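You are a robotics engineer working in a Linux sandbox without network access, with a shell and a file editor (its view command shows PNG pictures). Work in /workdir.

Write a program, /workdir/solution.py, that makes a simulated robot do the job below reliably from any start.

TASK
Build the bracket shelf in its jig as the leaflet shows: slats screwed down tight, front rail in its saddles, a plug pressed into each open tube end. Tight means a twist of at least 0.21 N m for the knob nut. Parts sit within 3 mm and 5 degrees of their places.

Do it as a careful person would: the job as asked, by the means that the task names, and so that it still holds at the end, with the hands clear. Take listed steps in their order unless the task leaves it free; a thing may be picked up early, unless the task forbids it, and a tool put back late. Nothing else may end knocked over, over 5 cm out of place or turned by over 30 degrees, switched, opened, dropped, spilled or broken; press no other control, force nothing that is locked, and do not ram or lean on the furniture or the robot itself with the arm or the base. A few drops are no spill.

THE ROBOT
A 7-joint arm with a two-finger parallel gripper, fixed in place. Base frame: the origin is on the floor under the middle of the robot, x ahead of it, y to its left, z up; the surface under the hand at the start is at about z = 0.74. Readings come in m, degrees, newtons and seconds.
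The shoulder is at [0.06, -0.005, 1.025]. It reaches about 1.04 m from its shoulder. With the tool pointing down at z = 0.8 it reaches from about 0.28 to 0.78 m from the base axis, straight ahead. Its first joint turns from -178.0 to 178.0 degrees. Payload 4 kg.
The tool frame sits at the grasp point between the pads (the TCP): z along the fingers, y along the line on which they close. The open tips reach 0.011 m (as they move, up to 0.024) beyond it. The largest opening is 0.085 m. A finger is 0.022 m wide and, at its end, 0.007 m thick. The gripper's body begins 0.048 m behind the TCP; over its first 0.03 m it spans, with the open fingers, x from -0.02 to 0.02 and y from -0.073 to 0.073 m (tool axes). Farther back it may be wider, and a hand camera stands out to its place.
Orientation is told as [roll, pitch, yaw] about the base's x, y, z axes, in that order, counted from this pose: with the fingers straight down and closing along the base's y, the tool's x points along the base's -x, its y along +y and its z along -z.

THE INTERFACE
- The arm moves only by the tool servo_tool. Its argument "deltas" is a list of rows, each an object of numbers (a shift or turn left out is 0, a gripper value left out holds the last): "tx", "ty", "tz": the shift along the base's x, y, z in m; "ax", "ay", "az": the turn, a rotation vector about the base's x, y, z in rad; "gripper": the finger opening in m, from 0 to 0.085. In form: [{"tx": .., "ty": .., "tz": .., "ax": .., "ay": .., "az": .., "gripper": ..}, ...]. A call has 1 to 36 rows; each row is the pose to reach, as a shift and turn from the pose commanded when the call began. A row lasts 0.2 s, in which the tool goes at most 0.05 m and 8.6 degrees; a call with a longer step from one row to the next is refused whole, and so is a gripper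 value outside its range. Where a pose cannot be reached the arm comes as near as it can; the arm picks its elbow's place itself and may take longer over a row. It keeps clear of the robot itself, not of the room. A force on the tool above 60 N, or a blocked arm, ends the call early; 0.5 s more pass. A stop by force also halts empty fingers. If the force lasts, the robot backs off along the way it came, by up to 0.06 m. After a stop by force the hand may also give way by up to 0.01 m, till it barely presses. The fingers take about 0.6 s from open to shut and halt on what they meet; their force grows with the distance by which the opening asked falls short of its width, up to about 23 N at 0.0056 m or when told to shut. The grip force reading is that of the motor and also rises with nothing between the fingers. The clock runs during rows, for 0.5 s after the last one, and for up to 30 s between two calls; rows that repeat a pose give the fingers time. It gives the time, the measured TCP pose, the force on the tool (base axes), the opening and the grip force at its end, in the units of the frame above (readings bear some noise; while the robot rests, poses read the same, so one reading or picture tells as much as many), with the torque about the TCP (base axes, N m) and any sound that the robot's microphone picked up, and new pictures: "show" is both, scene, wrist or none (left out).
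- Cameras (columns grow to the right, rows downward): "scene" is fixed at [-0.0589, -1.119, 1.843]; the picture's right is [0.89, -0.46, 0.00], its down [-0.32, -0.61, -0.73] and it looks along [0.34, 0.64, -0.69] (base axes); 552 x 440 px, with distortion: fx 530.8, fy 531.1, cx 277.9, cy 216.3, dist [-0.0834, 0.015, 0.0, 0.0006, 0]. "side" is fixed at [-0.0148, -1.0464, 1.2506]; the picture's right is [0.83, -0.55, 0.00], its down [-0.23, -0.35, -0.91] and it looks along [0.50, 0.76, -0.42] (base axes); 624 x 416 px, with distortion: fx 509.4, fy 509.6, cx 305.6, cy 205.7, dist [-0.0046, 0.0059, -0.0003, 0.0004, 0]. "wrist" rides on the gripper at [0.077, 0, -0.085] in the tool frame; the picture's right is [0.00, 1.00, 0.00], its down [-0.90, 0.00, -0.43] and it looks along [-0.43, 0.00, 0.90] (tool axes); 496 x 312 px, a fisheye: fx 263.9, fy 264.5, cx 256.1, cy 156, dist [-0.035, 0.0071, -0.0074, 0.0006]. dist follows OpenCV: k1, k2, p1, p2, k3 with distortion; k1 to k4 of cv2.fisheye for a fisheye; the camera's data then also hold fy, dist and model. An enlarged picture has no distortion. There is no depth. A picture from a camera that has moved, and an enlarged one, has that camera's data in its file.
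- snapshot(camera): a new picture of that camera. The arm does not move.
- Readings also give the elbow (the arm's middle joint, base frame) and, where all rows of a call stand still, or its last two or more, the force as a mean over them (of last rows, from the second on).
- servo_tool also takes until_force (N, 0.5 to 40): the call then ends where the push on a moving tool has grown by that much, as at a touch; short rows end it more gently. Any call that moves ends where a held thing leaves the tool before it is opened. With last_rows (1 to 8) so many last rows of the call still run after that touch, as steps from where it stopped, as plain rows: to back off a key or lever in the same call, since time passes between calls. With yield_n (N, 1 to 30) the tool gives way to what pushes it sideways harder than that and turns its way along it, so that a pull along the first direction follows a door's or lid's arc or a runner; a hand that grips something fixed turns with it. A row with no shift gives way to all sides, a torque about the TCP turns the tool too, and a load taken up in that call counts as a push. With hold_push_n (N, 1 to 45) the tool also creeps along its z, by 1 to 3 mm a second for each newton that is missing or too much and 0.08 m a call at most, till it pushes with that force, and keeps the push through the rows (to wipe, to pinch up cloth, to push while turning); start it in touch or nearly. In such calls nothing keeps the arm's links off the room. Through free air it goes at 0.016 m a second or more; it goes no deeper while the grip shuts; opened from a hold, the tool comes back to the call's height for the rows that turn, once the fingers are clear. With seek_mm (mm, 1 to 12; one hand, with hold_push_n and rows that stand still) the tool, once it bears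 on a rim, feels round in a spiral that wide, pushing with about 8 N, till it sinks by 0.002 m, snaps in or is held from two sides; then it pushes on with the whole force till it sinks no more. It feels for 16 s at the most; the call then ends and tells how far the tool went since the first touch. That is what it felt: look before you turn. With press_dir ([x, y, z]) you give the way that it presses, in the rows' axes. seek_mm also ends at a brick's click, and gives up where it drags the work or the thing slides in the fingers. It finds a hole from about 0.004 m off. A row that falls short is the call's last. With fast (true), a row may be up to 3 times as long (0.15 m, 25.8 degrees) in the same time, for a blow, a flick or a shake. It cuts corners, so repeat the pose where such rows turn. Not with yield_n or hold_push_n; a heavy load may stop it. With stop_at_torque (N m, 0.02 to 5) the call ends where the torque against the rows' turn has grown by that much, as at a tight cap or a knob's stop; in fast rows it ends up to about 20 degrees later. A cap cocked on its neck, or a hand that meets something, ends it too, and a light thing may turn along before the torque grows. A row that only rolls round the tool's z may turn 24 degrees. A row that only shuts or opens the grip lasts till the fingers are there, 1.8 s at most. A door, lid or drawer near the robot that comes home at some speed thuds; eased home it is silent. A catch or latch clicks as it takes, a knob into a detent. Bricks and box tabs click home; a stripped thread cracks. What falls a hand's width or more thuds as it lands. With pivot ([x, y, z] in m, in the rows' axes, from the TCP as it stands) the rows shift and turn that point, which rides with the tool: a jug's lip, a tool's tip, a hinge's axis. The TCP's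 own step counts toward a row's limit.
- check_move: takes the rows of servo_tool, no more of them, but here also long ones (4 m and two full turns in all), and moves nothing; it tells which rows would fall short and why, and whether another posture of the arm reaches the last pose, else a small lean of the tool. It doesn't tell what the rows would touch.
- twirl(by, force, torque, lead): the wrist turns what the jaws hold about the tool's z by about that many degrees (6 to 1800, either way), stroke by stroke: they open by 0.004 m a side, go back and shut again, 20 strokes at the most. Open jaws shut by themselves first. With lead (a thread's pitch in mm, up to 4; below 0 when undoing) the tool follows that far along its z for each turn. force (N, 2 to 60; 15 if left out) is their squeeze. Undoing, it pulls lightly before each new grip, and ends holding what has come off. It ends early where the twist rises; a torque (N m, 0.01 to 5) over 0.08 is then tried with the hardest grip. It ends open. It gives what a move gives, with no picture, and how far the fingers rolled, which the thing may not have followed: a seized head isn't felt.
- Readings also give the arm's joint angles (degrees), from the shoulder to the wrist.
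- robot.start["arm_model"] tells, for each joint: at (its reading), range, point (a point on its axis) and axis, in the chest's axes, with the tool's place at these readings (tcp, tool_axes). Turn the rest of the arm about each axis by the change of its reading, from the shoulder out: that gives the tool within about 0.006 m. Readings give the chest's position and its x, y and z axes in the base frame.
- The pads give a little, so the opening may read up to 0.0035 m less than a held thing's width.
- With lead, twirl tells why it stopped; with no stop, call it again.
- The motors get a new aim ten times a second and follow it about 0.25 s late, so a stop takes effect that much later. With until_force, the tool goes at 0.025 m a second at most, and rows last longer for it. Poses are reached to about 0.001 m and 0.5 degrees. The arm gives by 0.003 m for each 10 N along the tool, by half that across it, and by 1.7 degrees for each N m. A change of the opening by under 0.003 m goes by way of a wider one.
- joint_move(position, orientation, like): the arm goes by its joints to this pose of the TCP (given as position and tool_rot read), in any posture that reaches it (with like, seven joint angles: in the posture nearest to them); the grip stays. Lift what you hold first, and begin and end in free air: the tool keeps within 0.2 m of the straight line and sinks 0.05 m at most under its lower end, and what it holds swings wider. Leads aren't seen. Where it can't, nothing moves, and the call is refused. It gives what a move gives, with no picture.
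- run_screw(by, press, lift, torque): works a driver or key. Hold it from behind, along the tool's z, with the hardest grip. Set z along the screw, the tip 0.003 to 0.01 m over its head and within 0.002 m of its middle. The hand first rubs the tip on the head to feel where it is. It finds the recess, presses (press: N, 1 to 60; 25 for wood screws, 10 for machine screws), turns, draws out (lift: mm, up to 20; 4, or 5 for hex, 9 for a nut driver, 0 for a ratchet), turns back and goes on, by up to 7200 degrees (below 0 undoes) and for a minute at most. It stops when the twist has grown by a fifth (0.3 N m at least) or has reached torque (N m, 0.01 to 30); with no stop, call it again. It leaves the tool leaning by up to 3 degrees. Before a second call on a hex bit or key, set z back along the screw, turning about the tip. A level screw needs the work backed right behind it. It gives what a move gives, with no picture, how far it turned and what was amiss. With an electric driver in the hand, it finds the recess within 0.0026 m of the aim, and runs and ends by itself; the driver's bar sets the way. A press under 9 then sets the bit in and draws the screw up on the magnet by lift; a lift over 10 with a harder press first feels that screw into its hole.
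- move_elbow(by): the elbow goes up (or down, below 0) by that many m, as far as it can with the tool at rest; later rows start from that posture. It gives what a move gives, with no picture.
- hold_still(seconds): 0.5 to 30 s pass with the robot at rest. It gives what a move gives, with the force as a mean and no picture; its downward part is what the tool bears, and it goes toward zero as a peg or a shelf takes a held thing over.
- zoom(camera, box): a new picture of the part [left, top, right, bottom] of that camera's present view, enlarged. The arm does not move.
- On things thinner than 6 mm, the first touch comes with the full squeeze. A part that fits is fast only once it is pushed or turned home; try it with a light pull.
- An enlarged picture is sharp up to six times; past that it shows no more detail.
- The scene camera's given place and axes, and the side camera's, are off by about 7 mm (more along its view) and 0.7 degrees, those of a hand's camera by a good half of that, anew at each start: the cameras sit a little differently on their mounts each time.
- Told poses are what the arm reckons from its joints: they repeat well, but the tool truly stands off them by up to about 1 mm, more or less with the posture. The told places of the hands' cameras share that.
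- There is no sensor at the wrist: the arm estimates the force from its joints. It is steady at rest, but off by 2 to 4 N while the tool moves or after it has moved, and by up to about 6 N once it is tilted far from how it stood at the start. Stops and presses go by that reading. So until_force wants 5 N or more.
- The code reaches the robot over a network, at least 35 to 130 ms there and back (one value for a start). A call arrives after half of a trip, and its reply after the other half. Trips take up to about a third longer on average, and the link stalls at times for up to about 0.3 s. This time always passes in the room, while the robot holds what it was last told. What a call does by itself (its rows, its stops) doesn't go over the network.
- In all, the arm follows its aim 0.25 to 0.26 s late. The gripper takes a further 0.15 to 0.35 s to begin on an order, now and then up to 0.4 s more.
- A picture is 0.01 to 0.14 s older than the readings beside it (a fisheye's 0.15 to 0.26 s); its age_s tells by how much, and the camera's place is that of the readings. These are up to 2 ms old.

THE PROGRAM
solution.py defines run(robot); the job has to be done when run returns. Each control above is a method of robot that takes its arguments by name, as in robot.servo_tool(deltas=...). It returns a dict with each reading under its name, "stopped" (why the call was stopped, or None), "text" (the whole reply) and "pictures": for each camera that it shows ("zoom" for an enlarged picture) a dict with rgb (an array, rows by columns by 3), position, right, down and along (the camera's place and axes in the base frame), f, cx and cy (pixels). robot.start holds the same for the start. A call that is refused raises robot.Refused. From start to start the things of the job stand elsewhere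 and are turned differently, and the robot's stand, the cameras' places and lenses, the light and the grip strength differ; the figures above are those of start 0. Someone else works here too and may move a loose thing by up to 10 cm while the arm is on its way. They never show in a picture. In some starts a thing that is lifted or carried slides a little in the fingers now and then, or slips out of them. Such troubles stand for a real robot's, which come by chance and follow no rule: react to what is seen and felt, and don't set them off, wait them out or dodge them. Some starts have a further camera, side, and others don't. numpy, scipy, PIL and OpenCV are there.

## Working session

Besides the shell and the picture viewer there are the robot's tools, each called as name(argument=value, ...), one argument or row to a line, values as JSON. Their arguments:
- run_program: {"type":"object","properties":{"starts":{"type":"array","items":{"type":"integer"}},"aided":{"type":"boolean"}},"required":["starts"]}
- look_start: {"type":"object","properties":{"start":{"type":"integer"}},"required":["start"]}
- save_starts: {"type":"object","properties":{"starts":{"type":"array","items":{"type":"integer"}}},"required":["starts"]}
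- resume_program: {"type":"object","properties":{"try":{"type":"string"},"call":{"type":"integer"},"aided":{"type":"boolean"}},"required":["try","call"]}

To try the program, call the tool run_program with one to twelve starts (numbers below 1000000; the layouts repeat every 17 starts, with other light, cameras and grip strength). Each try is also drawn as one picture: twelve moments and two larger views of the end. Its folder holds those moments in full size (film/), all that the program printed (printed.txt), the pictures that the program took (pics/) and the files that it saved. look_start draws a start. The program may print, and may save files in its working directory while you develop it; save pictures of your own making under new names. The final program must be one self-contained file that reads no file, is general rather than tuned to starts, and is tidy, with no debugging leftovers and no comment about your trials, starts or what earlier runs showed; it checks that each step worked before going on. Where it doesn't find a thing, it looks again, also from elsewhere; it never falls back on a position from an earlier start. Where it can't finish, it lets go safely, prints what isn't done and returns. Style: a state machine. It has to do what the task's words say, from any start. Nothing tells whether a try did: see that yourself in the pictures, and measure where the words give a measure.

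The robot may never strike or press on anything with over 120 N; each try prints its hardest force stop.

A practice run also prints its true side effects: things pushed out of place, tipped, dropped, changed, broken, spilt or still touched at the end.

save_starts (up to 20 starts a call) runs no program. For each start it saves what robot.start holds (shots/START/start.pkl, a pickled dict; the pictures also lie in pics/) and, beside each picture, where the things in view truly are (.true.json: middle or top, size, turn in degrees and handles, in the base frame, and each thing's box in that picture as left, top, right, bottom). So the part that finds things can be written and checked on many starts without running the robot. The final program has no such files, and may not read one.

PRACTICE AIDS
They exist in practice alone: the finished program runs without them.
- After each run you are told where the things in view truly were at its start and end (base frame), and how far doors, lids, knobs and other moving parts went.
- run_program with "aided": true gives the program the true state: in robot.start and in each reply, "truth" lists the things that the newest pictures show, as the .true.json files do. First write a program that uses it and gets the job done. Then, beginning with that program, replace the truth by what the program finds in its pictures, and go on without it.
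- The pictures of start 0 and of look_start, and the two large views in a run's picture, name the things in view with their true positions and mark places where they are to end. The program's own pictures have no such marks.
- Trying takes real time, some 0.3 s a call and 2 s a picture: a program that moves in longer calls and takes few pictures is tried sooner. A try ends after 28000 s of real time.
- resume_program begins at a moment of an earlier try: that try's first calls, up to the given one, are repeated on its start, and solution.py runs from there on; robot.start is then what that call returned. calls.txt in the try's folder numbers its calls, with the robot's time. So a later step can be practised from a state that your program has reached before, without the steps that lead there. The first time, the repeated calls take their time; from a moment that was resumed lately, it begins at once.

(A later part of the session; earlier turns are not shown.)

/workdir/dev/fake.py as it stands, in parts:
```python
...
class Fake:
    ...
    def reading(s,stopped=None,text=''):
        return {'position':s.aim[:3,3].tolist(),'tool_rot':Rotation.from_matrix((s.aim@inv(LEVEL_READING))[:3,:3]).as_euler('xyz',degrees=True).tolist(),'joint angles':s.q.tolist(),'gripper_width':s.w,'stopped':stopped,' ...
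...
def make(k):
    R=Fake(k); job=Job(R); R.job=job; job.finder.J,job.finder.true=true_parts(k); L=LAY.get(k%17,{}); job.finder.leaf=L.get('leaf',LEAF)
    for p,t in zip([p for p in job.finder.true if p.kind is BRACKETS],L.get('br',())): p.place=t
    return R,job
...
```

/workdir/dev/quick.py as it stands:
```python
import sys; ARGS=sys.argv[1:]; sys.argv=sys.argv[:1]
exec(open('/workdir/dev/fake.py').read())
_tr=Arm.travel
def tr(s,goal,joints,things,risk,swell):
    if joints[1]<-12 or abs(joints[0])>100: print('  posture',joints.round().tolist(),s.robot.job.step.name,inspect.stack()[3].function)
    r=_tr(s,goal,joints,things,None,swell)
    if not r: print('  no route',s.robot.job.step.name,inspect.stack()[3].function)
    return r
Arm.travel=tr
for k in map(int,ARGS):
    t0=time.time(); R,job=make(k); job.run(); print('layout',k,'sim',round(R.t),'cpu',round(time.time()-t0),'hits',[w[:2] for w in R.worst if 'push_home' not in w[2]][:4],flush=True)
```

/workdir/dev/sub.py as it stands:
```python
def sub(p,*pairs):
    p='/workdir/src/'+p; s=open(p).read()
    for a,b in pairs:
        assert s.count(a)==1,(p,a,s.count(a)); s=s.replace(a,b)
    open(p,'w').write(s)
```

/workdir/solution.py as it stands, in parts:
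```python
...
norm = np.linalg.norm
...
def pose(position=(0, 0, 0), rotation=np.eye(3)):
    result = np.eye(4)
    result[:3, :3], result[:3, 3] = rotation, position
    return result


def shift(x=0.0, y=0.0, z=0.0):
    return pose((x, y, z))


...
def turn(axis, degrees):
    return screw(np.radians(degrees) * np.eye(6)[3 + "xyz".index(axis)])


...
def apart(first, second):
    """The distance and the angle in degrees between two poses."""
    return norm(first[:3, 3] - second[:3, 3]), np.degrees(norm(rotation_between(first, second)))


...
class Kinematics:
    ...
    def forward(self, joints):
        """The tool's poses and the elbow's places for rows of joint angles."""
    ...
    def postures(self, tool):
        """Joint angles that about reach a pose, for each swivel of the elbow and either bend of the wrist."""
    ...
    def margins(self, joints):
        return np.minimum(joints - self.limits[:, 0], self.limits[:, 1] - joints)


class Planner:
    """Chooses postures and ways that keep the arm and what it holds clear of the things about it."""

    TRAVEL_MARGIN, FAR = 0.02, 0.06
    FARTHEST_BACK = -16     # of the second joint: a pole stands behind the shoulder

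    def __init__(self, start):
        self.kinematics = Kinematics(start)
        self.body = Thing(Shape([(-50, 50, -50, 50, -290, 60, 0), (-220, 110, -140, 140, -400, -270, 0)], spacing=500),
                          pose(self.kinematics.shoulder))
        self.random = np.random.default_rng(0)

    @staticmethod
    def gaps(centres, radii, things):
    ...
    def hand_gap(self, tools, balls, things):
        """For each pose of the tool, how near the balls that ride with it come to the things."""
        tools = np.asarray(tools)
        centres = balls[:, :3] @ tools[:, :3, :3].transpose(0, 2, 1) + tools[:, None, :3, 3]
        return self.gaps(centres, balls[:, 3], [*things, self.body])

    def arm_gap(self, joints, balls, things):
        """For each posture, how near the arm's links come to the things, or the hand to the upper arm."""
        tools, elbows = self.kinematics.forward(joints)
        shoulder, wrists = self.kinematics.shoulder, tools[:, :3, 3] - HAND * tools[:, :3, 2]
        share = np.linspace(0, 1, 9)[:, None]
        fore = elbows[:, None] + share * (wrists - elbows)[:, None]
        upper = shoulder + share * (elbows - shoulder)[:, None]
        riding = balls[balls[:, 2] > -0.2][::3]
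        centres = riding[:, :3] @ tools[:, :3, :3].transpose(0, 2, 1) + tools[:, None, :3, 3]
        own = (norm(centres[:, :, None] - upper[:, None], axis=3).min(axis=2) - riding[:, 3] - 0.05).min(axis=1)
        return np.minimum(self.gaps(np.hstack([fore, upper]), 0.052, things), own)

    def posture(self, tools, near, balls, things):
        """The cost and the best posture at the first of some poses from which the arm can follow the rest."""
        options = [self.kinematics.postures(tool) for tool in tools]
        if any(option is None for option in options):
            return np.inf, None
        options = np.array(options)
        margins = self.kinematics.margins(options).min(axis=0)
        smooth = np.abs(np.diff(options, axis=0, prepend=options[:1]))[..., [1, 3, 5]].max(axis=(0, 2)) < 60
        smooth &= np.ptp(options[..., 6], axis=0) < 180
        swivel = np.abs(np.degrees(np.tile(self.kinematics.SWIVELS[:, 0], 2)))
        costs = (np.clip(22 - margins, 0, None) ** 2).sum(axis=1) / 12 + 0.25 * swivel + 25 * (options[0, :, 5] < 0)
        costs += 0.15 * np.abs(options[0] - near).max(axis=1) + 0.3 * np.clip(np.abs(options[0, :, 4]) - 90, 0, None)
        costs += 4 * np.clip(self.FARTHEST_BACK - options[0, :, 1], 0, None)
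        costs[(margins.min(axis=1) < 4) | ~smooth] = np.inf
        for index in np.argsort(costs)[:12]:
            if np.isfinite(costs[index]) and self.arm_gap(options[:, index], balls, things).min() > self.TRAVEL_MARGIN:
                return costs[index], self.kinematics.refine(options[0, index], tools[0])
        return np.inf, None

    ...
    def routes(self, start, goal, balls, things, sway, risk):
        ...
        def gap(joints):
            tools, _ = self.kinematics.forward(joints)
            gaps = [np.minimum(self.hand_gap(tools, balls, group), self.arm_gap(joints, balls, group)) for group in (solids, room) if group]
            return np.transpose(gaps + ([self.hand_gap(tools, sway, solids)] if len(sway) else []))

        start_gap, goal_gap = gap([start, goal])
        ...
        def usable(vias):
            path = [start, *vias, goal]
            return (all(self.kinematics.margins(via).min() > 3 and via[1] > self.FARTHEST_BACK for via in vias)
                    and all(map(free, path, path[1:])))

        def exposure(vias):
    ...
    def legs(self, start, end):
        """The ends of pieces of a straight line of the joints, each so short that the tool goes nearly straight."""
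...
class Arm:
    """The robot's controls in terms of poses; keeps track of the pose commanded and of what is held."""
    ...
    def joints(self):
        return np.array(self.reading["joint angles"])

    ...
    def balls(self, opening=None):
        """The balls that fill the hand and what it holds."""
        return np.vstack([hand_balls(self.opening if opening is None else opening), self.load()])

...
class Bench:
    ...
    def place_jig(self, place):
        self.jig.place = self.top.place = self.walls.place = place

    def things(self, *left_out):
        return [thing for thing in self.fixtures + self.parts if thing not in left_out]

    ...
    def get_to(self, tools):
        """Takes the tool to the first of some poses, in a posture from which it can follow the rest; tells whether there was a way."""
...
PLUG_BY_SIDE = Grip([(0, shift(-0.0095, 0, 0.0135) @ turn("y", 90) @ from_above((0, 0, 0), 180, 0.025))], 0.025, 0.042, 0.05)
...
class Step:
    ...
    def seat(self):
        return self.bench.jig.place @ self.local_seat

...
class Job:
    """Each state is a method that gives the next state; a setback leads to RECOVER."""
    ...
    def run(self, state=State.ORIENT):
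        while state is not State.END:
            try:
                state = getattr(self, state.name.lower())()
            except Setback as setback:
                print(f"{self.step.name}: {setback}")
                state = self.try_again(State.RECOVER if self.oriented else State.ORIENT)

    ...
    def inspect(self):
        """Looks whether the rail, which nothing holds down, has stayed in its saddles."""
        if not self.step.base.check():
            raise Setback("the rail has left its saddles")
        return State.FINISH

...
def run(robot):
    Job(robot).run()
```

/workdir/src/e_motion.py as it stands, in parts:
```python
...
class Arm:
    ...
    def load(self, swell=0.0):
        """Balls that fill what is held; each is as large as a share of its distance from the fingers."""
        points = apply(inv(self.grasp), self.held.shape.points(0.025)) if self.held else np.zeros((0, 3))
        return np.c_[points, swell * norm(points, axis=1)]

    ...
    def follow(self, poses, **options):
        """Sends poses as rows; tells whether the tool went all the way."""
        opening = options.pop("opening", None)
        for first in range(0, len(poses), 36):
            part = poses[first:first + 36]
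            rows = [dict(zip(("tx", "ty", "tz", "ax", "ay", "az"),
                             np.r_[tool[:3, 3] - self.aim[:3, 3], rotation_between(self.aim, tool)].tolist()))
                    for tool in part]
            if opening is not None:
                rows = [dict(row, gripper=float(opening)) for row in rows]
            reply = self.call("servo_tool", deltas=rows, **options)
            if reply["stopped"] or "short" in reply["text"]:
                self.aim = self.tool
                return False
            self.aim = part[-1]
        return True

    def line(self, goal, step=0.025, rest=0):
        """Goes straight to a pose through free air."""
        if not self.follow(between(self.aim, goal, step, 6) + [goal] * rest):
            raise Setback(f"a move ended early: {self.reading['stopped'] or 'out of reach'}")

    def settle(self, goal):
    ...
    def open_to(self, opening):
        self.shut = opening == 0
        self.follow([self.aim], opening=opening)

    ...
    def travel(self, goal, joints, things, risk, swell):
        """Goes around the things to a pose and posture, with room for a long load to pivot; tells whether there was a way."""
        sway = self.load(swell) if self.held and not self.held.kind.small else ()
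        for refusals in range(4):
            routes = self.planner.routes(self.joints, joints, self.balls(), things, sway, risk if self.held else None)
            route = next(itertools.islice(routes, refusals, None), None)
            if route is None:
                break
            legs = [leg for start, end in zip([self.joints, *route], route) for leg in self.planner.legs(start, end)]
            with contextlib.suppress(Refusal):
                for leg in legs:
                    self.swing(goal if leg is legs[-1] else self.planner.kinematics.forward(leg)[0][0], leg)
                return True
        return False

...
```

```bash
cd /workdir && cat > /tmp/p5.py <<'EOF'
import sys; ARGS=sys.argv[1:]; sys.argv=sys.argv[:1]
exec(open('/workdir/dev/fake.py').read())
k=int(ARGS[0])
_tr=Arm.travel
def tr(s,goal,joints,things,risk,swell):
    if 'right arm' in s.robot.job.step.name and s.held:
        print('  from',s.joints.round().tolist(),'to',joints.round().tolist(),goal[:3,3].round(3),inspect.stack()[3].function,flush=True)
        K=s.planner.kinematics; P=K.postures(goal)
        if inspect.stack()[3].function in('fit','carry','bring') or goal[0,3]<0.3:
            for i in range(len(P)//2):
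                print('     ',i,P[i].round().tolist(),round(K.margins(P[i]).min()),K.forward(P[i])[1][0].round(3),round(1000*s.planner.arm_gap(P[i][None],s.balls(),things)[0]))
            raise SystemExit
    return _tr(s,goal,joints,things,None,swell)
Arm.travel=tr
R,job=make(k); print('jig',job.bench.jig.place[:3,3]); job.run()
EOF
(timeout 100 python3 /tmp/p5.py 5 > /tmp/p5.txt 2>&1 &) ; timeout 100 python3 /tmp/p5.py 11 > /tmp/p11.txt 2>&1; sleep 1; cat /tmp/p5.txt /tmp/p11.txt | cut -c1-200; sed -n 322,374p solution.py
```

```text
jig [0. 0. 0.]
   knob taken at slant 30
   put knob [-276. -123.    0. -148.] -> [ -75. -395.    0.  135.] up 1.0
  from [33.0, 49.0, -1.0, 100.0, -92.0, 39.0, 137.0] to [49.0, 61.0, 0.0, 55.0, 30.0, 69.0, 75.0] [0.589 0.388 0.822] put_down
  from [29.0, 63.0, -0.0, 45.0, -12.0, 76.0, 109.0] to [-107.0, 33.0, -120.0, 133.0, 31.0, 69.0, 151.0] [ 0.232 -0.062  0.958] carry
      0 [42.0, 58.0, 135.0, 134.0, -37.0, 93.0, -73.0] 11 [0.338 0.227 1.246] 49
      1 [46.0, 55.0, 133.0, 134.0, -37.0, 90.0, -77.0] 11 [0.313 0.236 1.265] 53
      2 [49.0, 51.0, 131.0, 134.0, -36.0, 86.0, -82.0] 11 [0.288 0.241 1.285] 56
      3 [53.0, 48.0, 130.0, 134.0, -35.0, 83.0, -87.0] 11 [0.261 0.243 1.304] 59
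      4 [57.0, 44.0, 128.0, 134.0, -34.0, 79.0, -92.0] 11 [0.235 0.241 1.322] 60
      5 [61.0, 41.0, 127.0, 134.0, -32.0, 76.0, -97.0] 11 [0.208 0.236 1.34 ] 60
      6 [65.0, 37.0, 127.0, 134.0, -31.0, 73.0, -103.0] 11 [0.182 0.229 1.357] 60
      7 [70.0, 34.0, 126.0, 134.0, -28.0, 70.0, -108.0] 11 [0.156 0.218 1.372] 60
      8 [-105.0, -30.0, -53.0, 134.0, -26.0, 67.0, -114.0] 11 [0.108 0.21  1.386] 41
      9 [-99.0, -26.0, -52.0, 134.0, -23.0, 65.0, -120.0] 11 [0.083 0.191 1.399] 41
      10 [-93.0, -23.0, -50.0, 134.0, -20.0, 63.0, -126.0] 11 [0.06  0.169 1.41 ] 41
      11 [-84.0, -20.0, -47.0, 134.0, -16.0, 61.0, -132.0] 11 [0.039 0.144 1.42 ] 41
      12 [-74.0, -16.0, -41.0, 134.0, -12.0, 59.0, -139.0] 11 [0.019 0.117 1.427] 41
      13 [-60.0, -14.0, -31.0, 134.0, -8.0, 58.0, -146.0] 11 [0.003 0.087 1.432] 43
      14 [-42.0, -12.0, -18.0, 134.0, -4.0, 58.0, -153.0] 11 [-0.01   0.055  1.436] 46
      15 [-20.0, -11.0, -0.0, 134.0, -0.0, 57.0, -160.0] 11 [-0.019  0.023  1.437] 49
      16 [2.0, -12.0, 18.0, 134.0, 4.0, 58.0, -167.0] 8 [-0.025 -0.009  1.437] 52
      17 [20.0, -14.0, 31.0, 134.0, 8.0, 58.0, -174.0] 1 [-0.029 -0.04   1.434] 54
      18 [34.0, -16.0, 41.0, 134.0, 12.0, 59.0, 179.0] -4 [-0.032 -0.071  1.429] 54
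      19 [45.0, -20.0, 47.0, 134.0, 16.0, 61.0, 172.0] 3 [-0.032 -0.101  1.423] 53
      20 [53.0, -23.0, 50.0, 134.0, 20.0, 63.0, 166.0] 9 [-0.03  -0.132  1.414] 51
      21 [60.0, -26.0, 52.0, 134.0, 23.0, 65.0, 160.0] 11 [-0.026 -0.162  1.404] 48
      22 [65.0, -30.0, 53.0, 134.0, 26.0, 67.0, 154.0] 11 [-0.019 -0.19   1.392] 45
      23 [-110.0, 34.0, -126.0, 134.0, 28.0, 70.0, 148.0] 11 [-0.032 -0.21   1.378] 22
      24 [-105.0, 37.0, -127.0, 134.0, 31.0, 73.0, 142.0] 11 [-0.02  -0.238  1.363] 19
      25 [-101.0, 41.0, -127.0, 134.0, 32.0, 76.0, 137.0] 11 [-0.006 -0.263  1.347] 15
      26 [-97.0, 44.0, -128.0, 134.0, 34.0, 79.0, 132.0] 11 [ 0.01  -0.286  1.329] 12
      27 [-93.0, 48.0, -130.0, 134.0, 35.0, 83.0, 127.0] 11 [ 0.029 -0.307  1.311] 9
      28 [-89.0, 51.0, -131.0, 134.0, 36.0, 86.0, 122.0] 11 [ 0.049 -0.325  1.292] 6
      29 [-85.0, 55.0, -133.0, 134.0, 37.0, 90.0, 117.0] 11 [ 0.072 -0.34   1.273] 3
      30 [-82.0, 58.0, -135.0, 134.0, 37.0, 93.0, 112.0] 11 [ 0.096 -0.352  1.253] -3
jig [0. 0. 0.]
   knob taken at slant 15
   put knob [ -80. -167.    0.  -85.] -> [ -75. -395.    0.  -90.] up 1.0
  from [74.0, 53.0, 0.0, 87.0, 71.0, 51.0, -127.0] to [8.0, 58.0, -0.0, 61.0, -32.0, 61.0, -82.0] [0.684 0.231 0.822] put_down
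  from [26.0, 68.0, -0.0, 34.0, 11.0, 84.0, -118.0] to [-42.0, -11.0, -17.0, 133.0, -4.0, 58.0, -153.0] [ 0.232 -0.062  0.958] carry
      0 [42.0, 58.0, 135.0, 134.0, -37.0, 93.0, -73.0] 11 [0.338 0.227 1.246] 49
      1 [46.0, 55.0, 133.0, 134.0, -37.0, 90.0, -77.0] 11 [0.313 0.236 1.265] 53
      2 [49.0, 51.0, 131.0, 134.0, -36.0, 86.0, -82.0] 11 [0.288 0.241 1.285] 56
      3 [53.0, 48.0, 130.0, 134.0, -35.0, 83.0, -87.0] 11 [0.262 0.243 1.304] 59
      4 [57.0, 44.0, 128.0, 134.0, -34.0, 79.0, -92.0] 11 [0.235 0.241 1.322] 60
      5 [61.0, 41.0, 127.0, 134.0, -32.0, 76.0, -97.0] 11 [0.208 0.237 1.34 ] 60
      6 [65.0, 37.0, 127.0, 134.0, -31.0, 73.0, -103.0] 11 [0.182 0.229 1.357] 60
      7 [70.0, 34.0, 126.0, 134.0, -28.0, 70.0, -108.0] 11 [0.156 0.218 1.372] 60
      8 [-105.0, -30.0, -53.0, 134.0, -26.0, 67.0, -114.0] 11 [0.108 0.21  1.387] 41
      9 [-99.0, -26.0, -52.0, 134.0, -23.0, 65.0, -120.0] 11 [0.083 0.191 1.399] 41
      10 [-93.0, -23.0, -50.0, 134.0, -20.0, 63.0, -126.0] 11 [0.06  0.169 1.41 ] 41
      11 [-85.0, -20.0, -47.0, 134.0, -16.0, 61.0, -132.0] 11 [0.039 0.144 1.42 ] 41
      12 [-74.0, -16.0, -41.0, 134.0, -12.0, 59.0, -139.0] 11 [0.019 0.117 1.427] 41
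      13 [-60.0, -14.0, -31.0, 134.0, -8.0, 58.0, -146.0] 11 [0.003 0.087 1.433] 43
      14 [-42.0, -12.0, -18.0, 134.0, -4.0, 58.0, -153.0] 11 [-0.01   0.055  1.436] 46
      15 [-20.0, -11.0, -0.0, 134.0, -0.0, 57.0, -160.0] 11 [-0.019  0.023  1.437] 49
      16 [2.0, -12.0, 18.0, 134.0, 4.0, 58.0, -167.0] 8 [-0.025 -0.009  1.437] 52
      17 [20.0, -14.0, 31.0, 134.0, 8.0, 58.0, -174.0] 1 [-0.029 -0.04   1.434] 54
      18 [34.0, -16.0, 41.0, 134.0, 12.0, 59.0, 179.0] -4 [-0.032 -0.071  1.429] 54
      19 [45.0, -20.0, 47.0, 134.0, 16.0, 61.0, 172.0] 3 [-0.032 -0.101  1.423] 53
      20 [53.0, -23.0, 50.0, 134.0, 20.0, 63.0, 166.0] 9 [-0.03  -0.132  1.414] 51
      21 [60.0, -26.0, 52.0, 134.0, 23.0, 65.0, 160.0] 11 [-0.026 -0.162  1.404] 48
      22 [65.0, -30.0, 53.0, 134.0, 26.0, 67.0, 154.0] 11 [-0.019 -0.19   1.392] 45
      23 [-110.0, 34.0, -126.0, 134.0, 28.0, 70.0, 148.0] 11 [-0.032 -0.21   1.378] 22
      24 [-105.0, 37.0, -127.0, 134.0, 31.0, 73.0, 142.0] 11 [-0.02  -0.238  1.363] 19
      25 [-101.0, 41.0, -127.0, 134.0, 32.0, 76.0, 137.0] 11 [-0.006 -0.263  1.347] 15
      26 [-97.0, 44.0, -128.0, 134.0, 34.0, 79.0, 132.0] 11 [ 0.01  -0.286  1.329] 12
      27 [-93.0, 48.0, -130.0, 134.0, 35.0, 83.0, 127.0] 11 [ 0.029 -0.307  1.311] 9
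      28 [-89.0, 51.0, -131.0, 134.0, 36.0, 86.0, 122.0] 11 [ 0.049 -0.325  1.292] 6
      29 [-85.0, 55.0, -133.0, 134.0, 37.0, 90.0, 117.0] 11 [ 0.072 -0.34   1.273] 3
      30 [-82.0, 58.0, -135.0, 134.0, 37.0, 93.0, 112.0] 11 [ 0.095 -0.352  1.253] -3
    SWIVELS = np.radians(np.arange(-90, 91, 6.0))[:, None]

    def __init__(self, start):
        model = start["arm_model"]
        chest = pose(start["chest position"], np.array(start["chest axes"]).T)
        self.points = apply(chest, model["point"])
        self.axes = np.array(model["axis"]) @ chest[:3, :3].T
        self.axes /= norm(self.axes, axis=1)[:, None]
        self.readings, self.limits = np.array(model["at"]), np.array(model["range"])
        self.tool = chest @ pose(model["tcp"], Rotation.from_matrix(np.array(model["tool_axes"]).T).as_matrix())
        self.shoulder = np.r_[self.points[0, :2], self.points[1, 2]]

    def forward(self, joints):
        """The tool's poses and the elbow's places for rows of joint angles."""
        changes = np.radians(np.atleast_2d(joints) - self.readings)
        frames = [np.tile(np.eye(4), (len(changes), 1, 1))]
        for point, axis, change in zip(self.points, self.axes, changes.T):
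            step = frames[0].copy()
            step[:, :3, :3] = Rotation.from_rotvec(np.outer(change, axis)).as_matrix()
            step[:, :3, 3] = point - step[:, :3, :3] @ point
            frames.append(frames[-1] @ step)
        return frames[-1] @ self.tool, (frames[3] @ np.r_[self.points[3], 1])[:, :3]

    def refine(self, joints, tool):
        """The joint angles nearest to the given ones that reach a pose exactly."""
        for _ in range(4):
            tools, _ = self.forward(joints + np.vstack([np.zeros(7), 0.1 * np.eye(7)]))
            misses = np.array([np.r_[tool[:3, 3] - t[:3, 3], 0.3 * rotation_between(t, tool)] for t in tools])
            slope = (misses[0] - misses[1:]).T / 0.1
            joints = joints + slope.T @ np.linalg.solve(slope @ slope.T + 2e-8 * np.eye(6), misses[0])
        return joints

    def postures(self, tool):
        """Joint angles that about reach a pose, for each swivel of the elbow and either bend of the wrist."""
        line = tool[:3, 3] - HAND * tool[:3, 2] - self.shoulder
        reach = norm(line)
        if not 0.2 < reach < UPPER_ARM + FOREARM - 0.006:
            return None
        ahead = line / reach
        side = np.cross(ahead, [0, 0, 1]) / np.hypot(*ahead[:2])
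        lift = np.arccos((UPPER_ARM ** 2 + reach ** 2 - FOREARM ** 2) / (2 * UPPER_ARM * reach))
        out = np.cos(self.SWIVELS) * np.cross(side, ahead) + np.sin(self.SWIVELS) * side
        upper_way = np.cos(lift) * ahead + np.sin(lift) * out
        sense = np.where(upper_way[:, :2] @ ahead[:2] < 0, -1, 1)
        q1 = np.arctan2(sense * upper_way[:, 1], sense * upper_way[:, 0])
        q2 = sense * np.arccos(upper_way[:, 2])
        upper = _rotations("z", q1) @ _rotations("y", q2)
        fore = np.einsum("nji,nj->ni", upper, (line - UPPER_ARM * upper_way) / FOREARM)
        q3, q4 = -np.arctan2(fore[:, 1], fore[:, 0]), np.arccos(np.clip(fore[:, 2], -1, 1))
        lower = upper @ _rotations("z", -q3) @ _rotations("y", q4)
        wrist = lower.transpose(0, 2, 1) @ tool[:3, :3] @ self.FLIP
        return np.degrees(np.vstack([
            np.c_[q1, q2, q3, q4, -np.arctan2(bend * wrist[:, 1, 2], bend * wrist[:, 0, 2]),
```

```bash
cd /workdir && grep -ln "FARTHEST_BACK" src/*.py && cat dev/build.sh && python3 - <<'EOF'
exec(open('/workdir/dev/sub.py').read())
import glob
f=[p.split('/')[-1] for p in glob.glob('/workdir/src/*.py') if 'FARTHEST_BACK =' in open(p).read()][0]
sub(f,
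('''    FARTHEST_BACK = -16     # of the second joint: a pole stands behind the shoulder
''','''    POLE, POLE_ROOM = (-0.12, 0), 0.15      # a pole stands behind the shoulder, and the elbow has to keep off it
'''),
('''    def posture(self, tools, near, balls, things):
''','''    def pole_gap(self, elbows):
        """How near each of some places of the elbow is to the room about the pole."""
        return norm(elbows[:, :2] - self.POLE, axis=1) - self.POLE_ROOM

    def posture(self, tools, near, balls, things):
'''),
('''        costs += 4 * np.clip(self.FARTHEST_BACK - options[0, :, 1], 0, None)
''','''        elbows = self.kinematics.forward(options[0])[1]
        costs += 2000 * np.clip(self.FAR - self.pole_gap(elbows), 0, None) * (elbows[:, 0] < self.kinematics.shoulder[0])
        for refused in self.refused:
            costs += 60 * (np.abs(options[0] - refused).max(axis=1) < 20)
'''),
('''        self.random = np.random.default_rng(0)
''','''        self.random = np.random.default_rng(0)
        self.refused = []       # postures that the robot would not go to
'''),
('''            tools, _ = self.kinematics.forward(joints)
            gaps = [np.minimum(self.hand_gap(tools, balls, group), self.arm_gap(joints, balls, group)) for group in (solids, room) if group]
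            return np.transpose(gaps + ([self.hand_gap(tools, sway, solids)] if len(sway) else []))
''','''            tools, elbows = self.kinematics.forward(joints)
            gaps = [np.minimum(self.hand_gap(tools, balls, group), self.arm_gap(joints, balls, group)) for group in (solids, room) if group]
            return np.transpose([*gaps, self.pole_gap(elbows)] + ([self.hand_gap(tools, sway, solids)] if len(sway) else []))
'''),
('''            return (all(self.kinematics.margins(via).min() > 3 and via[1] > self.FARTHEST_BACK for via in vias)
                    and all(map(free, path, path[1:])))
''','''            return all(self.kinematics.margins(via).min() > 3 for via in vias) and all(map(free, path, path[1:]))
'''))
sub('e_motion.py',
('''            route = next(itertools.islice(routes, refusals, None), None)
            if route is None:
                break
''','''            route = next(itertools.islice(routes, refusals, None), None)
            if route is None:
                break
'''),
('''                return True
        return False

    def look(self''','''                return True
            if refusals and leg is legs[-1]:
                self.planner.refused.append(joints)
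                break
        return False

    def look(self'''))
EOF
grep -h "^MODEL=" runs/057*/solution.py > /tmp/probe.py; cat >> /tmp/probe.py <<'EOF'
JT=[0.5195, 0.048, 0.0]
def run(robot):
    r=robot.hold_still(seconds=0.5)
    robot.start=dict(r,arm_model=MODEL,pictures={'wrist':None})
    job=Job(robot); arm,b=job.arm,job.bench; b.place_jig(shift(JT[0],JT[1],0.74)@turn('z',JT[2])); K=b.planner.kinematics
    arm.open_to(0.025)
    def go(q):
        for leg in b.planner.legs(arm.joints,q): arm.swing(K.forward(leg)[0][0],leg)
    for q1 in (0,-50,50):
        for q2 in (6,-1,-6,-11,-17):
            q=np.array([q1,q2,0,92-q2,0,80,-100.]); e=K.forward(q)[1]
            try:
                go(q); print(q1,q2,'ok',arm.joints.round().tolist(),np.round(arm.reading['elbow'],3),b.planner.pole_gap(e).round(3))
            except Refusal as x:
                print(q1,q2,'REFUSED',e.round(3),b.planner.pole_gap(e).round(3)); break
    st=job.steps[5]; seat=st.seat@PLUG_BY_SIDE.grasps[0][1]; hover=seat@pose((0.037,0,-0.005))
    sw=arm.swing
    def swing(t,q):
        try: sw(t,q)
        except Refusal: print('    refused',q.round().tolist(),b.planner.pole_gap(K.forward(q)[1]).round(3)); raise
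    arm.swing=swing
    for q in ([50,45,0,70,11,70,-118],[50,45,0,70,-12,70,109],[50,45,0,70,0,70,-20]):
        q=np.array(q,float); print('away',arm.travel(K.forward(q)[0][0],q,b.things(),None,0))
        ok=b.get_to([hover,seat]); print('get_to',ok,arm.joints.round().tolist(),np.round(arm.reading['elbow'],3))
        if ok:
            arm.line(seat,step=0.01); print('  at seat',arm.joints.round().tolist(),np.round(apart(arm.tool,seat),4)); arm.line(hover,step=0.01)
EOF
dev/build.sh && cat /tmp/probe.py >> solution.py && python3 -c "import ast;ast.parse(open('solution.py').read())"; grep -n "def travel" -A20 solution.py
```

```text
src/c_arm.py
#!/bin/sh
cd /workdir; cat src/[a-z]_*.py > solution.py
for f in "$@"; do cat dev/$f >> solution.py; done
python3 -c "import ast;ast.parse(open('/workdir/solution.py').read())" && wc -l solution.py
2214 solution.py
918:    def travel(self, goal, joints, things, risk, swell):
919-        """Goes around the things to a pose and posture, with room for a long load to pivot; tells whether there was a way."""
920-        sway = self.load(swell) if self.held and not self.held.kind.small else ()
921-        for refusals in range(4):
922-            routes = self.planner.routes(self.joints, joints, self.balls(), things, sway, risk if self.held else None)
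923-            route = next(itertools.islice(routes, refusals, None), None)
924-            if route is None:
925-                break
926-            legs = [leg for start, end in zip([self.joints, *route], route) for leg in self.planner.legs(start, end)]
927-            with contextlib.suppress(Refusal):
928-                for leg in legs:
929-                    self.swing(goal if leg is legs[-1] else self.planner.kinematics.forward(leg)[0][0], leg)
930-                return True
931-            if refusals and leg is legs[-1]:
932-                self.planner.refused.append(joints)
933-                break
934-        return False
935-
936-    def look(self, points=None):
937-        """A view from the hand: enlarged to take in some points, or else the whole picture."""
938-        self.follow([self.aim])
```

resume_program(
  try="058_start90",
  call=1,
)

```text
start 90: the program ran to its end; ended at 98 s after 44 calls; force stops 0; side effects: none; picture: runs/059_start90/film.png
truly, at the start (base frame, m): shelf bracket middle [0.48, -0.255, 0.752], turned -175.0 degrees; shelf bracket middle [0.452, -0.386, 0.752], turned 70.0 degrees; pine slat middle [0.415, 0.273, 0.747], turned -1.0 degrees; pine slat middle [0.376, 0.362, 0.747], turned 1.0 degrees; front rail middle [0.463, 0.455, 0.752], turned 3.0 degrees; knob nut middle [0.243, -0.075, 0.75], turned 68.0 degrees; knob nut middle [0.468, -0.247, 0.75], turned -81.0 degrees; knob nut middle [0.387, -0.258, 0.75], turned -93.0 degrees; knob nut middle [0.27, -0.233, 0.75], turned 101.0 degrees; tube plug middle [0.338, 0.576, 0.758], turned -90.0 degrees; tube plug middle [0.338, 0.52, 0.758], turned -90.0 degrees; tube plug middle [0.398, 0.576, 0.758], turned -90.0 degrees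; tube plug middle [0.398, 0.52, 0.758], turned -90.0 degrees; tube plug middle [0.458, 0.576, 0.758], turned -90.0 degrees; tube plug middle [0.458, 0.52, 0.758], turned -90.0 degrees
truly, at the end (base frame, m): shelf bracket middle [0.48, -0.255, 0.752], turned -175.0 degrees; shelf bracket middle [0.452, -0.386, 0.752], turned 70.0 degrees; pine slat middle [0.415, 0.273, 0.747], turned -1.0 degrees; pine slat middle [0.376, 0.362, 0.747], turned 1.0 degrees; front rail middle [0.463, 0.455, 0.752], turned 3.0 degrees; knob nut middle [0.243, -0.075, 0.75], turned 68.0 degrees; knob nut middle [0.468, -0.247, 0.75], turned -81.0 degrees; knob nut middle [0.387, -0.258, 0.75], turned -93.0 degrees; knob nut middle [0.27, -0.233, 0.75], turned 101.0 degrees; tube plug middle [0.338, 0.576, 0.758], turned -90.0 degrees; tube plug middle [0.338, 0.52, 0.758], turned -90.0 degrees; tube plug middle [0.398, 0.576, 0.758], turned -90.0 degrees; tube plug middle [0.398, 0.52, 0.758], turned -90.0 degrees; tube plug middle [0.458, 0.576, 0.758], turned -90.0 degrees; tube plug middle [0.458, 0.52, 0.758], turned -90.0 degrees
0 6 ok [3.0, 6.0, 3.0, 86.0, -0.0, 80.0, -100.0] [ 0.104 -0.003  1.443] [0.074]
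0 -1 ok [3.0, -1.0, 3.0, 93.0, 0.0, 80.0, -100.0] [ 0.052 -0.006  1.445] [0.023]
0 -6 ok [3.0, -6.0, 3.0, 98.0, 0.0, 80.0, -101.0] [ 0.015 -0.008  1.443] [-0.014]
0 -11 ok [-1.0, -11.0, -1.0, 103.0, -0.0, 80.0, -100.0] [-0.021 -0.004  1.438] [-0.05]
0 -17 ok [-1.0, -17.0, -1.0, 109.0, -0.0, 80.0, -100.0] [-0.064 -0.003  1.427] [-0.093]
-50 6 ok [-48.0, 6.0, 2.0, 86.0, -0.0, 80.0, -99.0] [ 0.086 -0.038  1.443] [0.057]
-50 -1 ok [-48.0, -1.0, 2.0, 93.0, -0.0, 80.0, -100.0] [0.05  0.003 1.445] [0.021]
-50 -6 ok [-48.0, -6.0, 2.0, 98.0, 0.0, 80.0, -100.0] [0.026 0.029 1.443] [0.001]
-50 -11 REFUSED [[0.004 0.058 1.438]] [-0.013]
50 6 ok [48.0, 6.0, -2.0, 86.0, 0.0, 80.0, -100.0] [0.094 0.03  1.443] [0.065]
50 -1 ok [48.0, -1.0, -2.0, 93.0, 0.0, 80.0, -100.0] [ 0.059 -0.009  1.446] [0.03]
50 -6 ok [47.0, -6.0, -2.0, 98.0, -0.0, 80.0, -100.0] [ 0.034 -0.036  1.443] [0.01]
50 -11 ok [47.0, -11.0, -2.0, 103.0, -0.0, 80.0, -99.0] [ 0.008 -0.063  1.438] [-0.002]
50 -17 ok [46.0, -17.0, -2.0, 109.0, -1.0, 80.0, -99.0] [-0.022 -0.093  1.427] [-0.007]
away True
get_to True [-84.0, -18.0, -46.0, 133.0, -15.0, 60.0, -133.0] [0.038 0.131 1.424]
  at seat [-88.0, -10.0, -60.0, 129.0, -11.0, 56.0, -146.0] [0.0003 0.2   ]
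away True
get_to True [65.0, -32.0, 53.0, 135.0, 27.0, 68.0, 153.0] [-0.026 -0.2    1.385]
  at seat [74.0, -28.0, 65.0, 132.0, 28.0, 64.0, 154.0] [0.0006 0.2236]
away True
get_to True [-86.0, -18.0, -47.0, 133.0, -15.0, 61.0, -132.0] [0.043 0.136 1.423]
  at seat [-91.0, -11.0, -62.0, 129.0, -12.0, 57.0, -144.0] [0.0007 0.1732]
```

```bash
cd /workdir && python3 - <<'EOF'
import cv2,json,numpy as np
ims=[]
for d,c in (('start0','scene'),('runs/058_start90','scene'),('runs/058_start90','side')):
    im=cv2.imread(f'{d}/pics/000_{c}.png'); j=json.load(open(f'{d}/pics/000_{c}.json'))
    R=np.array([j['right'],j['down'],j['along']]); P=np.array(j['position'])
    Km=np.array([[j['f'],0,j['cx']],[0,j.get('fy',j['f']),j['cy']],[0,0,1]])
    im=cv2.convertScaleAbs(im,alpha=1.8)
    for xy,col in (((-0.09,0.13),(0,0,255)),((-0.12,0),(0,255,0)),((0.06,0),(255,0,0))):
        pts=np.array([[*xy,z] for z in np.arange(0.75,1.5,0.05)])
        px=cv2.projectPoints((pts-P)@R.T,np.zeros(3),np.zeros(3),Km,np.array(j['dist'],float))[0][:,0]
        for p in px: cv2.circle(im,tuple(int(v) for v in np.clip(p,-999,999)),2,col,-1)
    ims.append(cv2.copyMakeBorder(im[:,:330],0,max(0,500-im.shape[0]),0,4,0)[:500]); print(P)
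cv2.imwrite('pics/pole.png',np.hstack(ims))
EOF
```

```text
[-0.0589 -1.119   1.843 ]
[-0.0813 -0.7823  1.5118]
[-0.0612  0.1004  1.9537]
```

View /workdir/pics/pole.png

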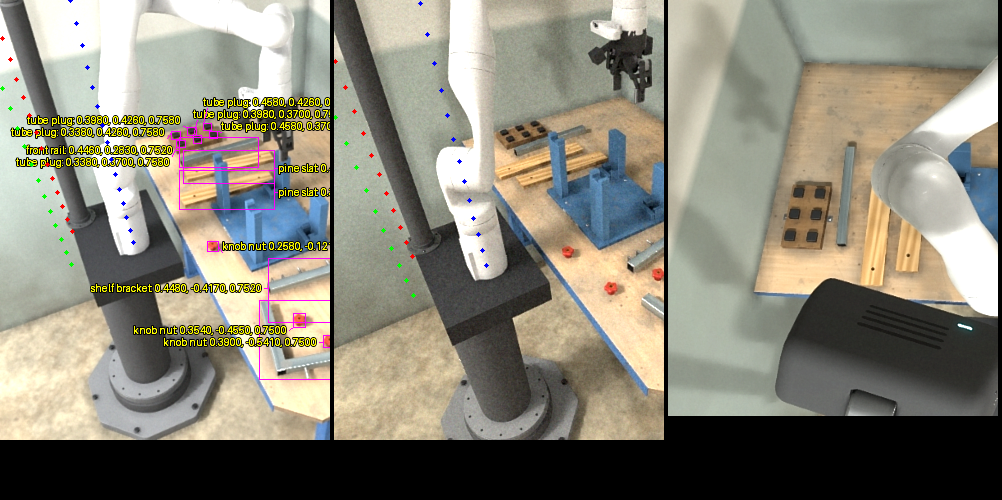

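```bash
cd /workdir && python3 - <<'EOF'
exec(open('/workdir/dev/sub.py').read())
sub('c_arm.py',
('''    POLE, POLE_ROOM = (-0.12, 0), 0.15      # a pole stands behind the shoulder, and the elbow has to keep off it
''','''    MAST, MAST_ROOM = (-0.05, 0.14), 0.125      # the robot's mast stands behind the shoulder, to the left
'''),
('''    def pole_gap(self, elbows):
        """How near each of some places of the elbow is to the room about the pole."""
        return norm(elbows[:, :2] - self.POLE, axis=1) - self.POLE_ROOM
''','''    def mast_gap(self, elbows):
        """How near each of some places of the elbow is to the room about the mast."""
        return norm(elbows[:, :2] - self.MAST, axis=1) - self.MAST_ROOM
'''),
('''        elbows = self.kinematics.forward(options[0])[1]
        costs += 2000 * np.clip(self.FAR - self.pole_gap(elbows), 0, None) * (elbows[:, 0] < self.kinematics.shoulder[0])
''','''        elbows = self.kinematics.forward(options[0])[1]
        costs += 2000 * np.clip(self.FAR - self.mast_gap(elbows), 0, None) * (options[0, :, 1] < 0)
'''),
('self.pole_gap(elbows)] +','self.mast_gap(elbows)] +'))
s=open('/tmp/probe.py').read().replace('pole_gap','mast_gap')
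a=s.index('    for q1 in'); b=s.index('    st=job.steps')
s=s[:a]+s[b:]
s=s.replace("[50,45,0,70,0,70,-20])","[50,45,0,70,0,70,-20],[-40,40,0,80,0,60,-150],[70,35,0,90,0,60,-60])")
open('/tmp/probe.py','w').write(s)
EOF
nproc; dev/build.sh && cat /tmp/probe.py >> solution.py
for g in "5 0 1 2" "11 3 4 6" "7 8 9 10 12" "13 14 15 16"; do (OMP_NUM_THREADS=1 timeout 400 python3 dev/quick.py $g > /tmp/q_${g%% *}.txt 2>&1 &); sleep 1; done
```

```text
2
2214 solution.py
```

resume_program(
  try="058_start90",
  call=1,
)

```text
start 90: the program ran to its end; ended at 114 s after 46 calls; force stops 0; side effects: none; picture: runs/060_start90/film.png
truly, at the start (base frame, m): shelf bracket middle [0.48, -0.255, 0.752], turned -175.0 degrees; shelf bracket middle [0.452, -0.386, 0.752], turned 70.0 degrees; pine slat middle [0.415, 0.273, 0.747], turned -1.0 degrees; pine slat middle [0.376, 0.362, 0.747], turned 1.0 degrees; front rail middle [0.463, 0.455, 0.752], turned 3.0 degrees; knob nut middle [0.243, -0.075, 0.75], turned 68.0 degrees; knob nut middle [0.468, -0.247, 0.75], turned -81.0 degrees; knob nut middle [0.387, -0.258, 0.75], turned -93.0 degrees; knob nut middle [0.27, -0.233, 0.75], turned 101.0 degrees; tube plug middle [0.338, 0.576, 0.758], turned -90.0 degrees; tube plug middle [0.338, 0.52, 0.758], turned -90.0 degrees; tube plug middle [0.398, 0.576, 0.758], turned -90.0 degrees; tube plug middle [0.398, 0.52, 0.758], turned -90.0 degrees; tube plug middle [0.458, 0.576, 0.758], turned -90.0 degrees; tube plug middle [0.458, 0.52, 0.758], turned -90.0 degrees
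truly, at the end (base frame, m): shelf bracket middle [0.48, -0.255, 0.752], turned -175.0 degrees; shelf bracket middle [0.452, -0.386, 0.752], turned 70.0 degrees; pine slat middle [0.415, 0.273, 0.747], turned -1.0 degrees; pine slat middle [0.376, 0.362, 0.747], turned 1.0 degrees; front rail middle [0.463, 0.455, 0.752], turned 3.0 degrees; knob nut middle [0.243, -0.075, 0.75], turned 68.0 degrees; knob nut middle [0.468, -0.247, 0.75], turned -81.0 degrees; knob nut middle [0.387, -0.258, 0.75], turned -93.0 degrees; knob nut middle [0.27, -0.233, 0.75], turned 101.0 degrees; tube plug middle [0.338, 0.576, 0.758], turned -90.0 degrees; tube plug middle [0.338, 0.52, 0.758], turned -90.0 degrees; tube plug middle [0.398, 0.576, 0.758], turned -90.0 degrees; tube plug middle [0.398, 0.52, 0.758], turned -90.0 degrees; tube plug middle [0.458, 0.576, 0.758], turned -90.0 degrees; tube plug middle [0.458, 0.52, 0.758], turned -90.0 degrees
away True
get_to True [70.0, 36.0, 133.0, 135.0, -27.0, 73.0, -102.0] [0.162 0.229 1.363]
  at seat [65.0, 36.0, 122.0, 132.0, -31.0, 73.0, -106.0] [0.0004 0.2236]
away True
get_to True [64.0, -32.0, 54.0, 135.0, 27.0, 68.0, 154.0] [-0.026 -0.199  1.386]
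  at seat [74.0, -28.0, 65.0, 132.0, 29.0, 64.0, 154.0] [0.0006 0.1414]
away True
get_to True [70.0, 36.0, 133.0, 135.0, -26.0, 73.0, -102.0] [0.161 0.228 1.364]
  at seat [65.0, 36.0, 122.0, 132.0, -32.0, 72.0, -106.0] [0.0004 0.245 ]
away True
get_to True [70.0, 36.0, 133.0, 135.0, -27.0, 73.0, -102.0] [0.162 0.231 1.362]
  at seat [65.0, 37.0, 123.0, 132.0, -32.0, 73.0, -106.0] [0.0007 0.2449]
away True
get_to True [70.0, 36.0, 133.0, 135.0, -27.0, 73.0, -103.0] [0.161 0.23  1.363]
  at seat [65.0, 36.0, 123.0, 132.0, -31.0, 73.0, -106.0] [0.0003 0.1732]
```

```bash
cd /workdir; cat /tmp/q_5.txt /tmp/q_11.txt /tmp/q_7.txt /tmp/q_13.txt | grep -v "knob taken\|put knob" | cut -c1-170 | head -70
```

```text
  no route left bracket stand_up
  posture [64.0, -31.0, 53.0, 135.0, 27.0, 67.0, 154.0] plug in the right arm carry
   put rail [-56. 407.   0.   3.] -> [  5. 365.   0.   0.] up 1.0
  posture [131.0, 82.0, 72.0, 114.0, -3.0, 17.0, -93.0] front rail close_ups
  posture [28.0, -30.0, 0.0, 123.0, 13.0, 65.0, -31.0] front rail glance
  posture [16.0, -20.0, 0.0, 115.0, 5.0, 70.0, -17.0] plug in the rail's left end glance
  posture [16.0, -20.0, 0.0, 115.0, 5.0, 70.0, -17.0] plug in the rail's left end glance
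  posture [16.0, -20.0, 0.0, 115.0, 5.0, 70.0, -17.0] plug in the rail's right end glance
  posture [16.0, -20.0, 0.0, 115.0, 5.0, 70.0, -17.0] plug in the rail's right end glance
layout 5 sim 655 cpu 82 hits []
  posture [-133.0, 72.0, -50.0, 123.0, -53.0, 27.0, 156.0] left bracket close_ups
  no route left bracket stand_up
  posture [115.0, 45.0, 123.0, 129.0, -37.0, 81.0, -156.0] plug in the left arm carry
  no route plug in the left arm carry
  posture [64.0, -31.0, 53.0, 135.0, 27.0, 67.0, 154.0] plug in the right arm carry
  posture [100.0, -9.0, 73.0, 113.0, 10.0, 70.0, 59.0] front slat carry
  posture [16.0, -20.0, 0.0, 115.0, 5.0, 70.0, -17.0] front rail glance
  posture [16.0, -20.0, 0.0, 115.0, 5.0, 70.0, -17.0] plug in the rail's left end glance
  posture [16.0, -20.0, 0.0, 115.0, 5.0, 70.0, -17.0] plug in the rail's left end glance
  posture [16.0, -20.0, 0.0, 115.0, 5.0, 70.0, -17.0] plug in the rail's right end glance
  posture [16.0, -20.0, 0.0, 115.0, 5.0, 70.0, -17.0] plug in the rail's right end glance
layout 11 sim 644 cpu 94 hits []
  posture [-117.0, 79.0, -55.0, 54.0, -25.0, 105.0, 16.0] left bracket stand_up
   (limit) left bracket
  posture [-104.0, 64.0, -0.0, 33.0, -14.0, 76.0, 66.0] right bracket pick
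   bracket taken at slant 15
  posture [-100.0, 48.0, -0.0, 79.0, -4.0, 38.0, 13.0] right bracket put_down
   put bracket [-199. -306.   12. -175.] -> [-115. -239.   12.  135.] up 0.0
  posture [-140.0, 51.0, 0.0, 97.0, -75.0, 76.0, 147.0] right bracket close_ups
  posture [-115.0, 76.0, -44.0, 54.0, -34.0, 108.0, -159.0] right bracket stand_up
   (limit) right bracket
  posture [-107.0, 20.0, -81.0, 119.0, 23.0, 60.0, 150.0] plug in the left arm carry
  posture [21.0, -14.0, 71.0, 103.0, 13.0, 67.0, 2.0] front rail glance
  posture [21.0, -14.0, 71.0, 103.0, 13.0, 67.0, 2.0] plug in the rail's left end glance
  posture [21.0, -14.0, 71.0, 103.0, 13.0, 67.0, 2.0] plug in the rail's left end glance
  posture [-153.0, -3.0, -83.0, 100.0, -10.0, 67.0, 27.0] plug in the rail's right end glance
  posture [-100.0, 32.0, -20.0, 73.0, -5.0, 90.0, 37.0] plug in the rail's right end reach
  posture [-153.0, -3.0, -83.0, 100.0, -10.0, 67.0, 27.0] plug in the rail's right end glance
layout 7 sim 664 cpu 67 hits []
  posture [-107.0, 56.0, -22.0, 94.0, -49.0, 96.0, -130.0] left bracket stand_up
  posture [-107.0, 56.0, -22.0, 94.0, -49.0, 96.0, -130.0] right bracket stand_up
  posture [-151.0, -11.0, -79.0, 125.0, -13.0, 58.0, -147.0] plug in the right arm carry
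  posture [24.0, -16.0, 41.0, 109.0, 19.0, 70.0, -32.0] plug in the rail's left end glance
  posture [24.0, -16.0, 41.0, 109.0, 19.0, 70.0, -32.0] plug in the rail's left end glance
  posture [24.0, -16.0, 41.0, 109.0, 19.0, 70.0, -32.0] plug in the rail's right end glance
  posture [24.0, -16.0, 41.0, 109.0, 19.0, 70.0, -32.0] plug in the rail's right end glance
layout 13 sim 659 cpu 93 hits []
```

```bash
cd /workdir && dev/build.sh && cp -r src old/src_13 && tail -5 solution.py && awk 'length>140' solution.py | wc -l && grep -n "POLE\|FARTHEST\|MODEL=" solution.py
```

```text
2214 solution.py
        self.hand.clear(self.step.away(arm.tool @ inv(arm.grasp)) if arm.held else UP)


def run(robot):
    Job(robot).run()
0
```

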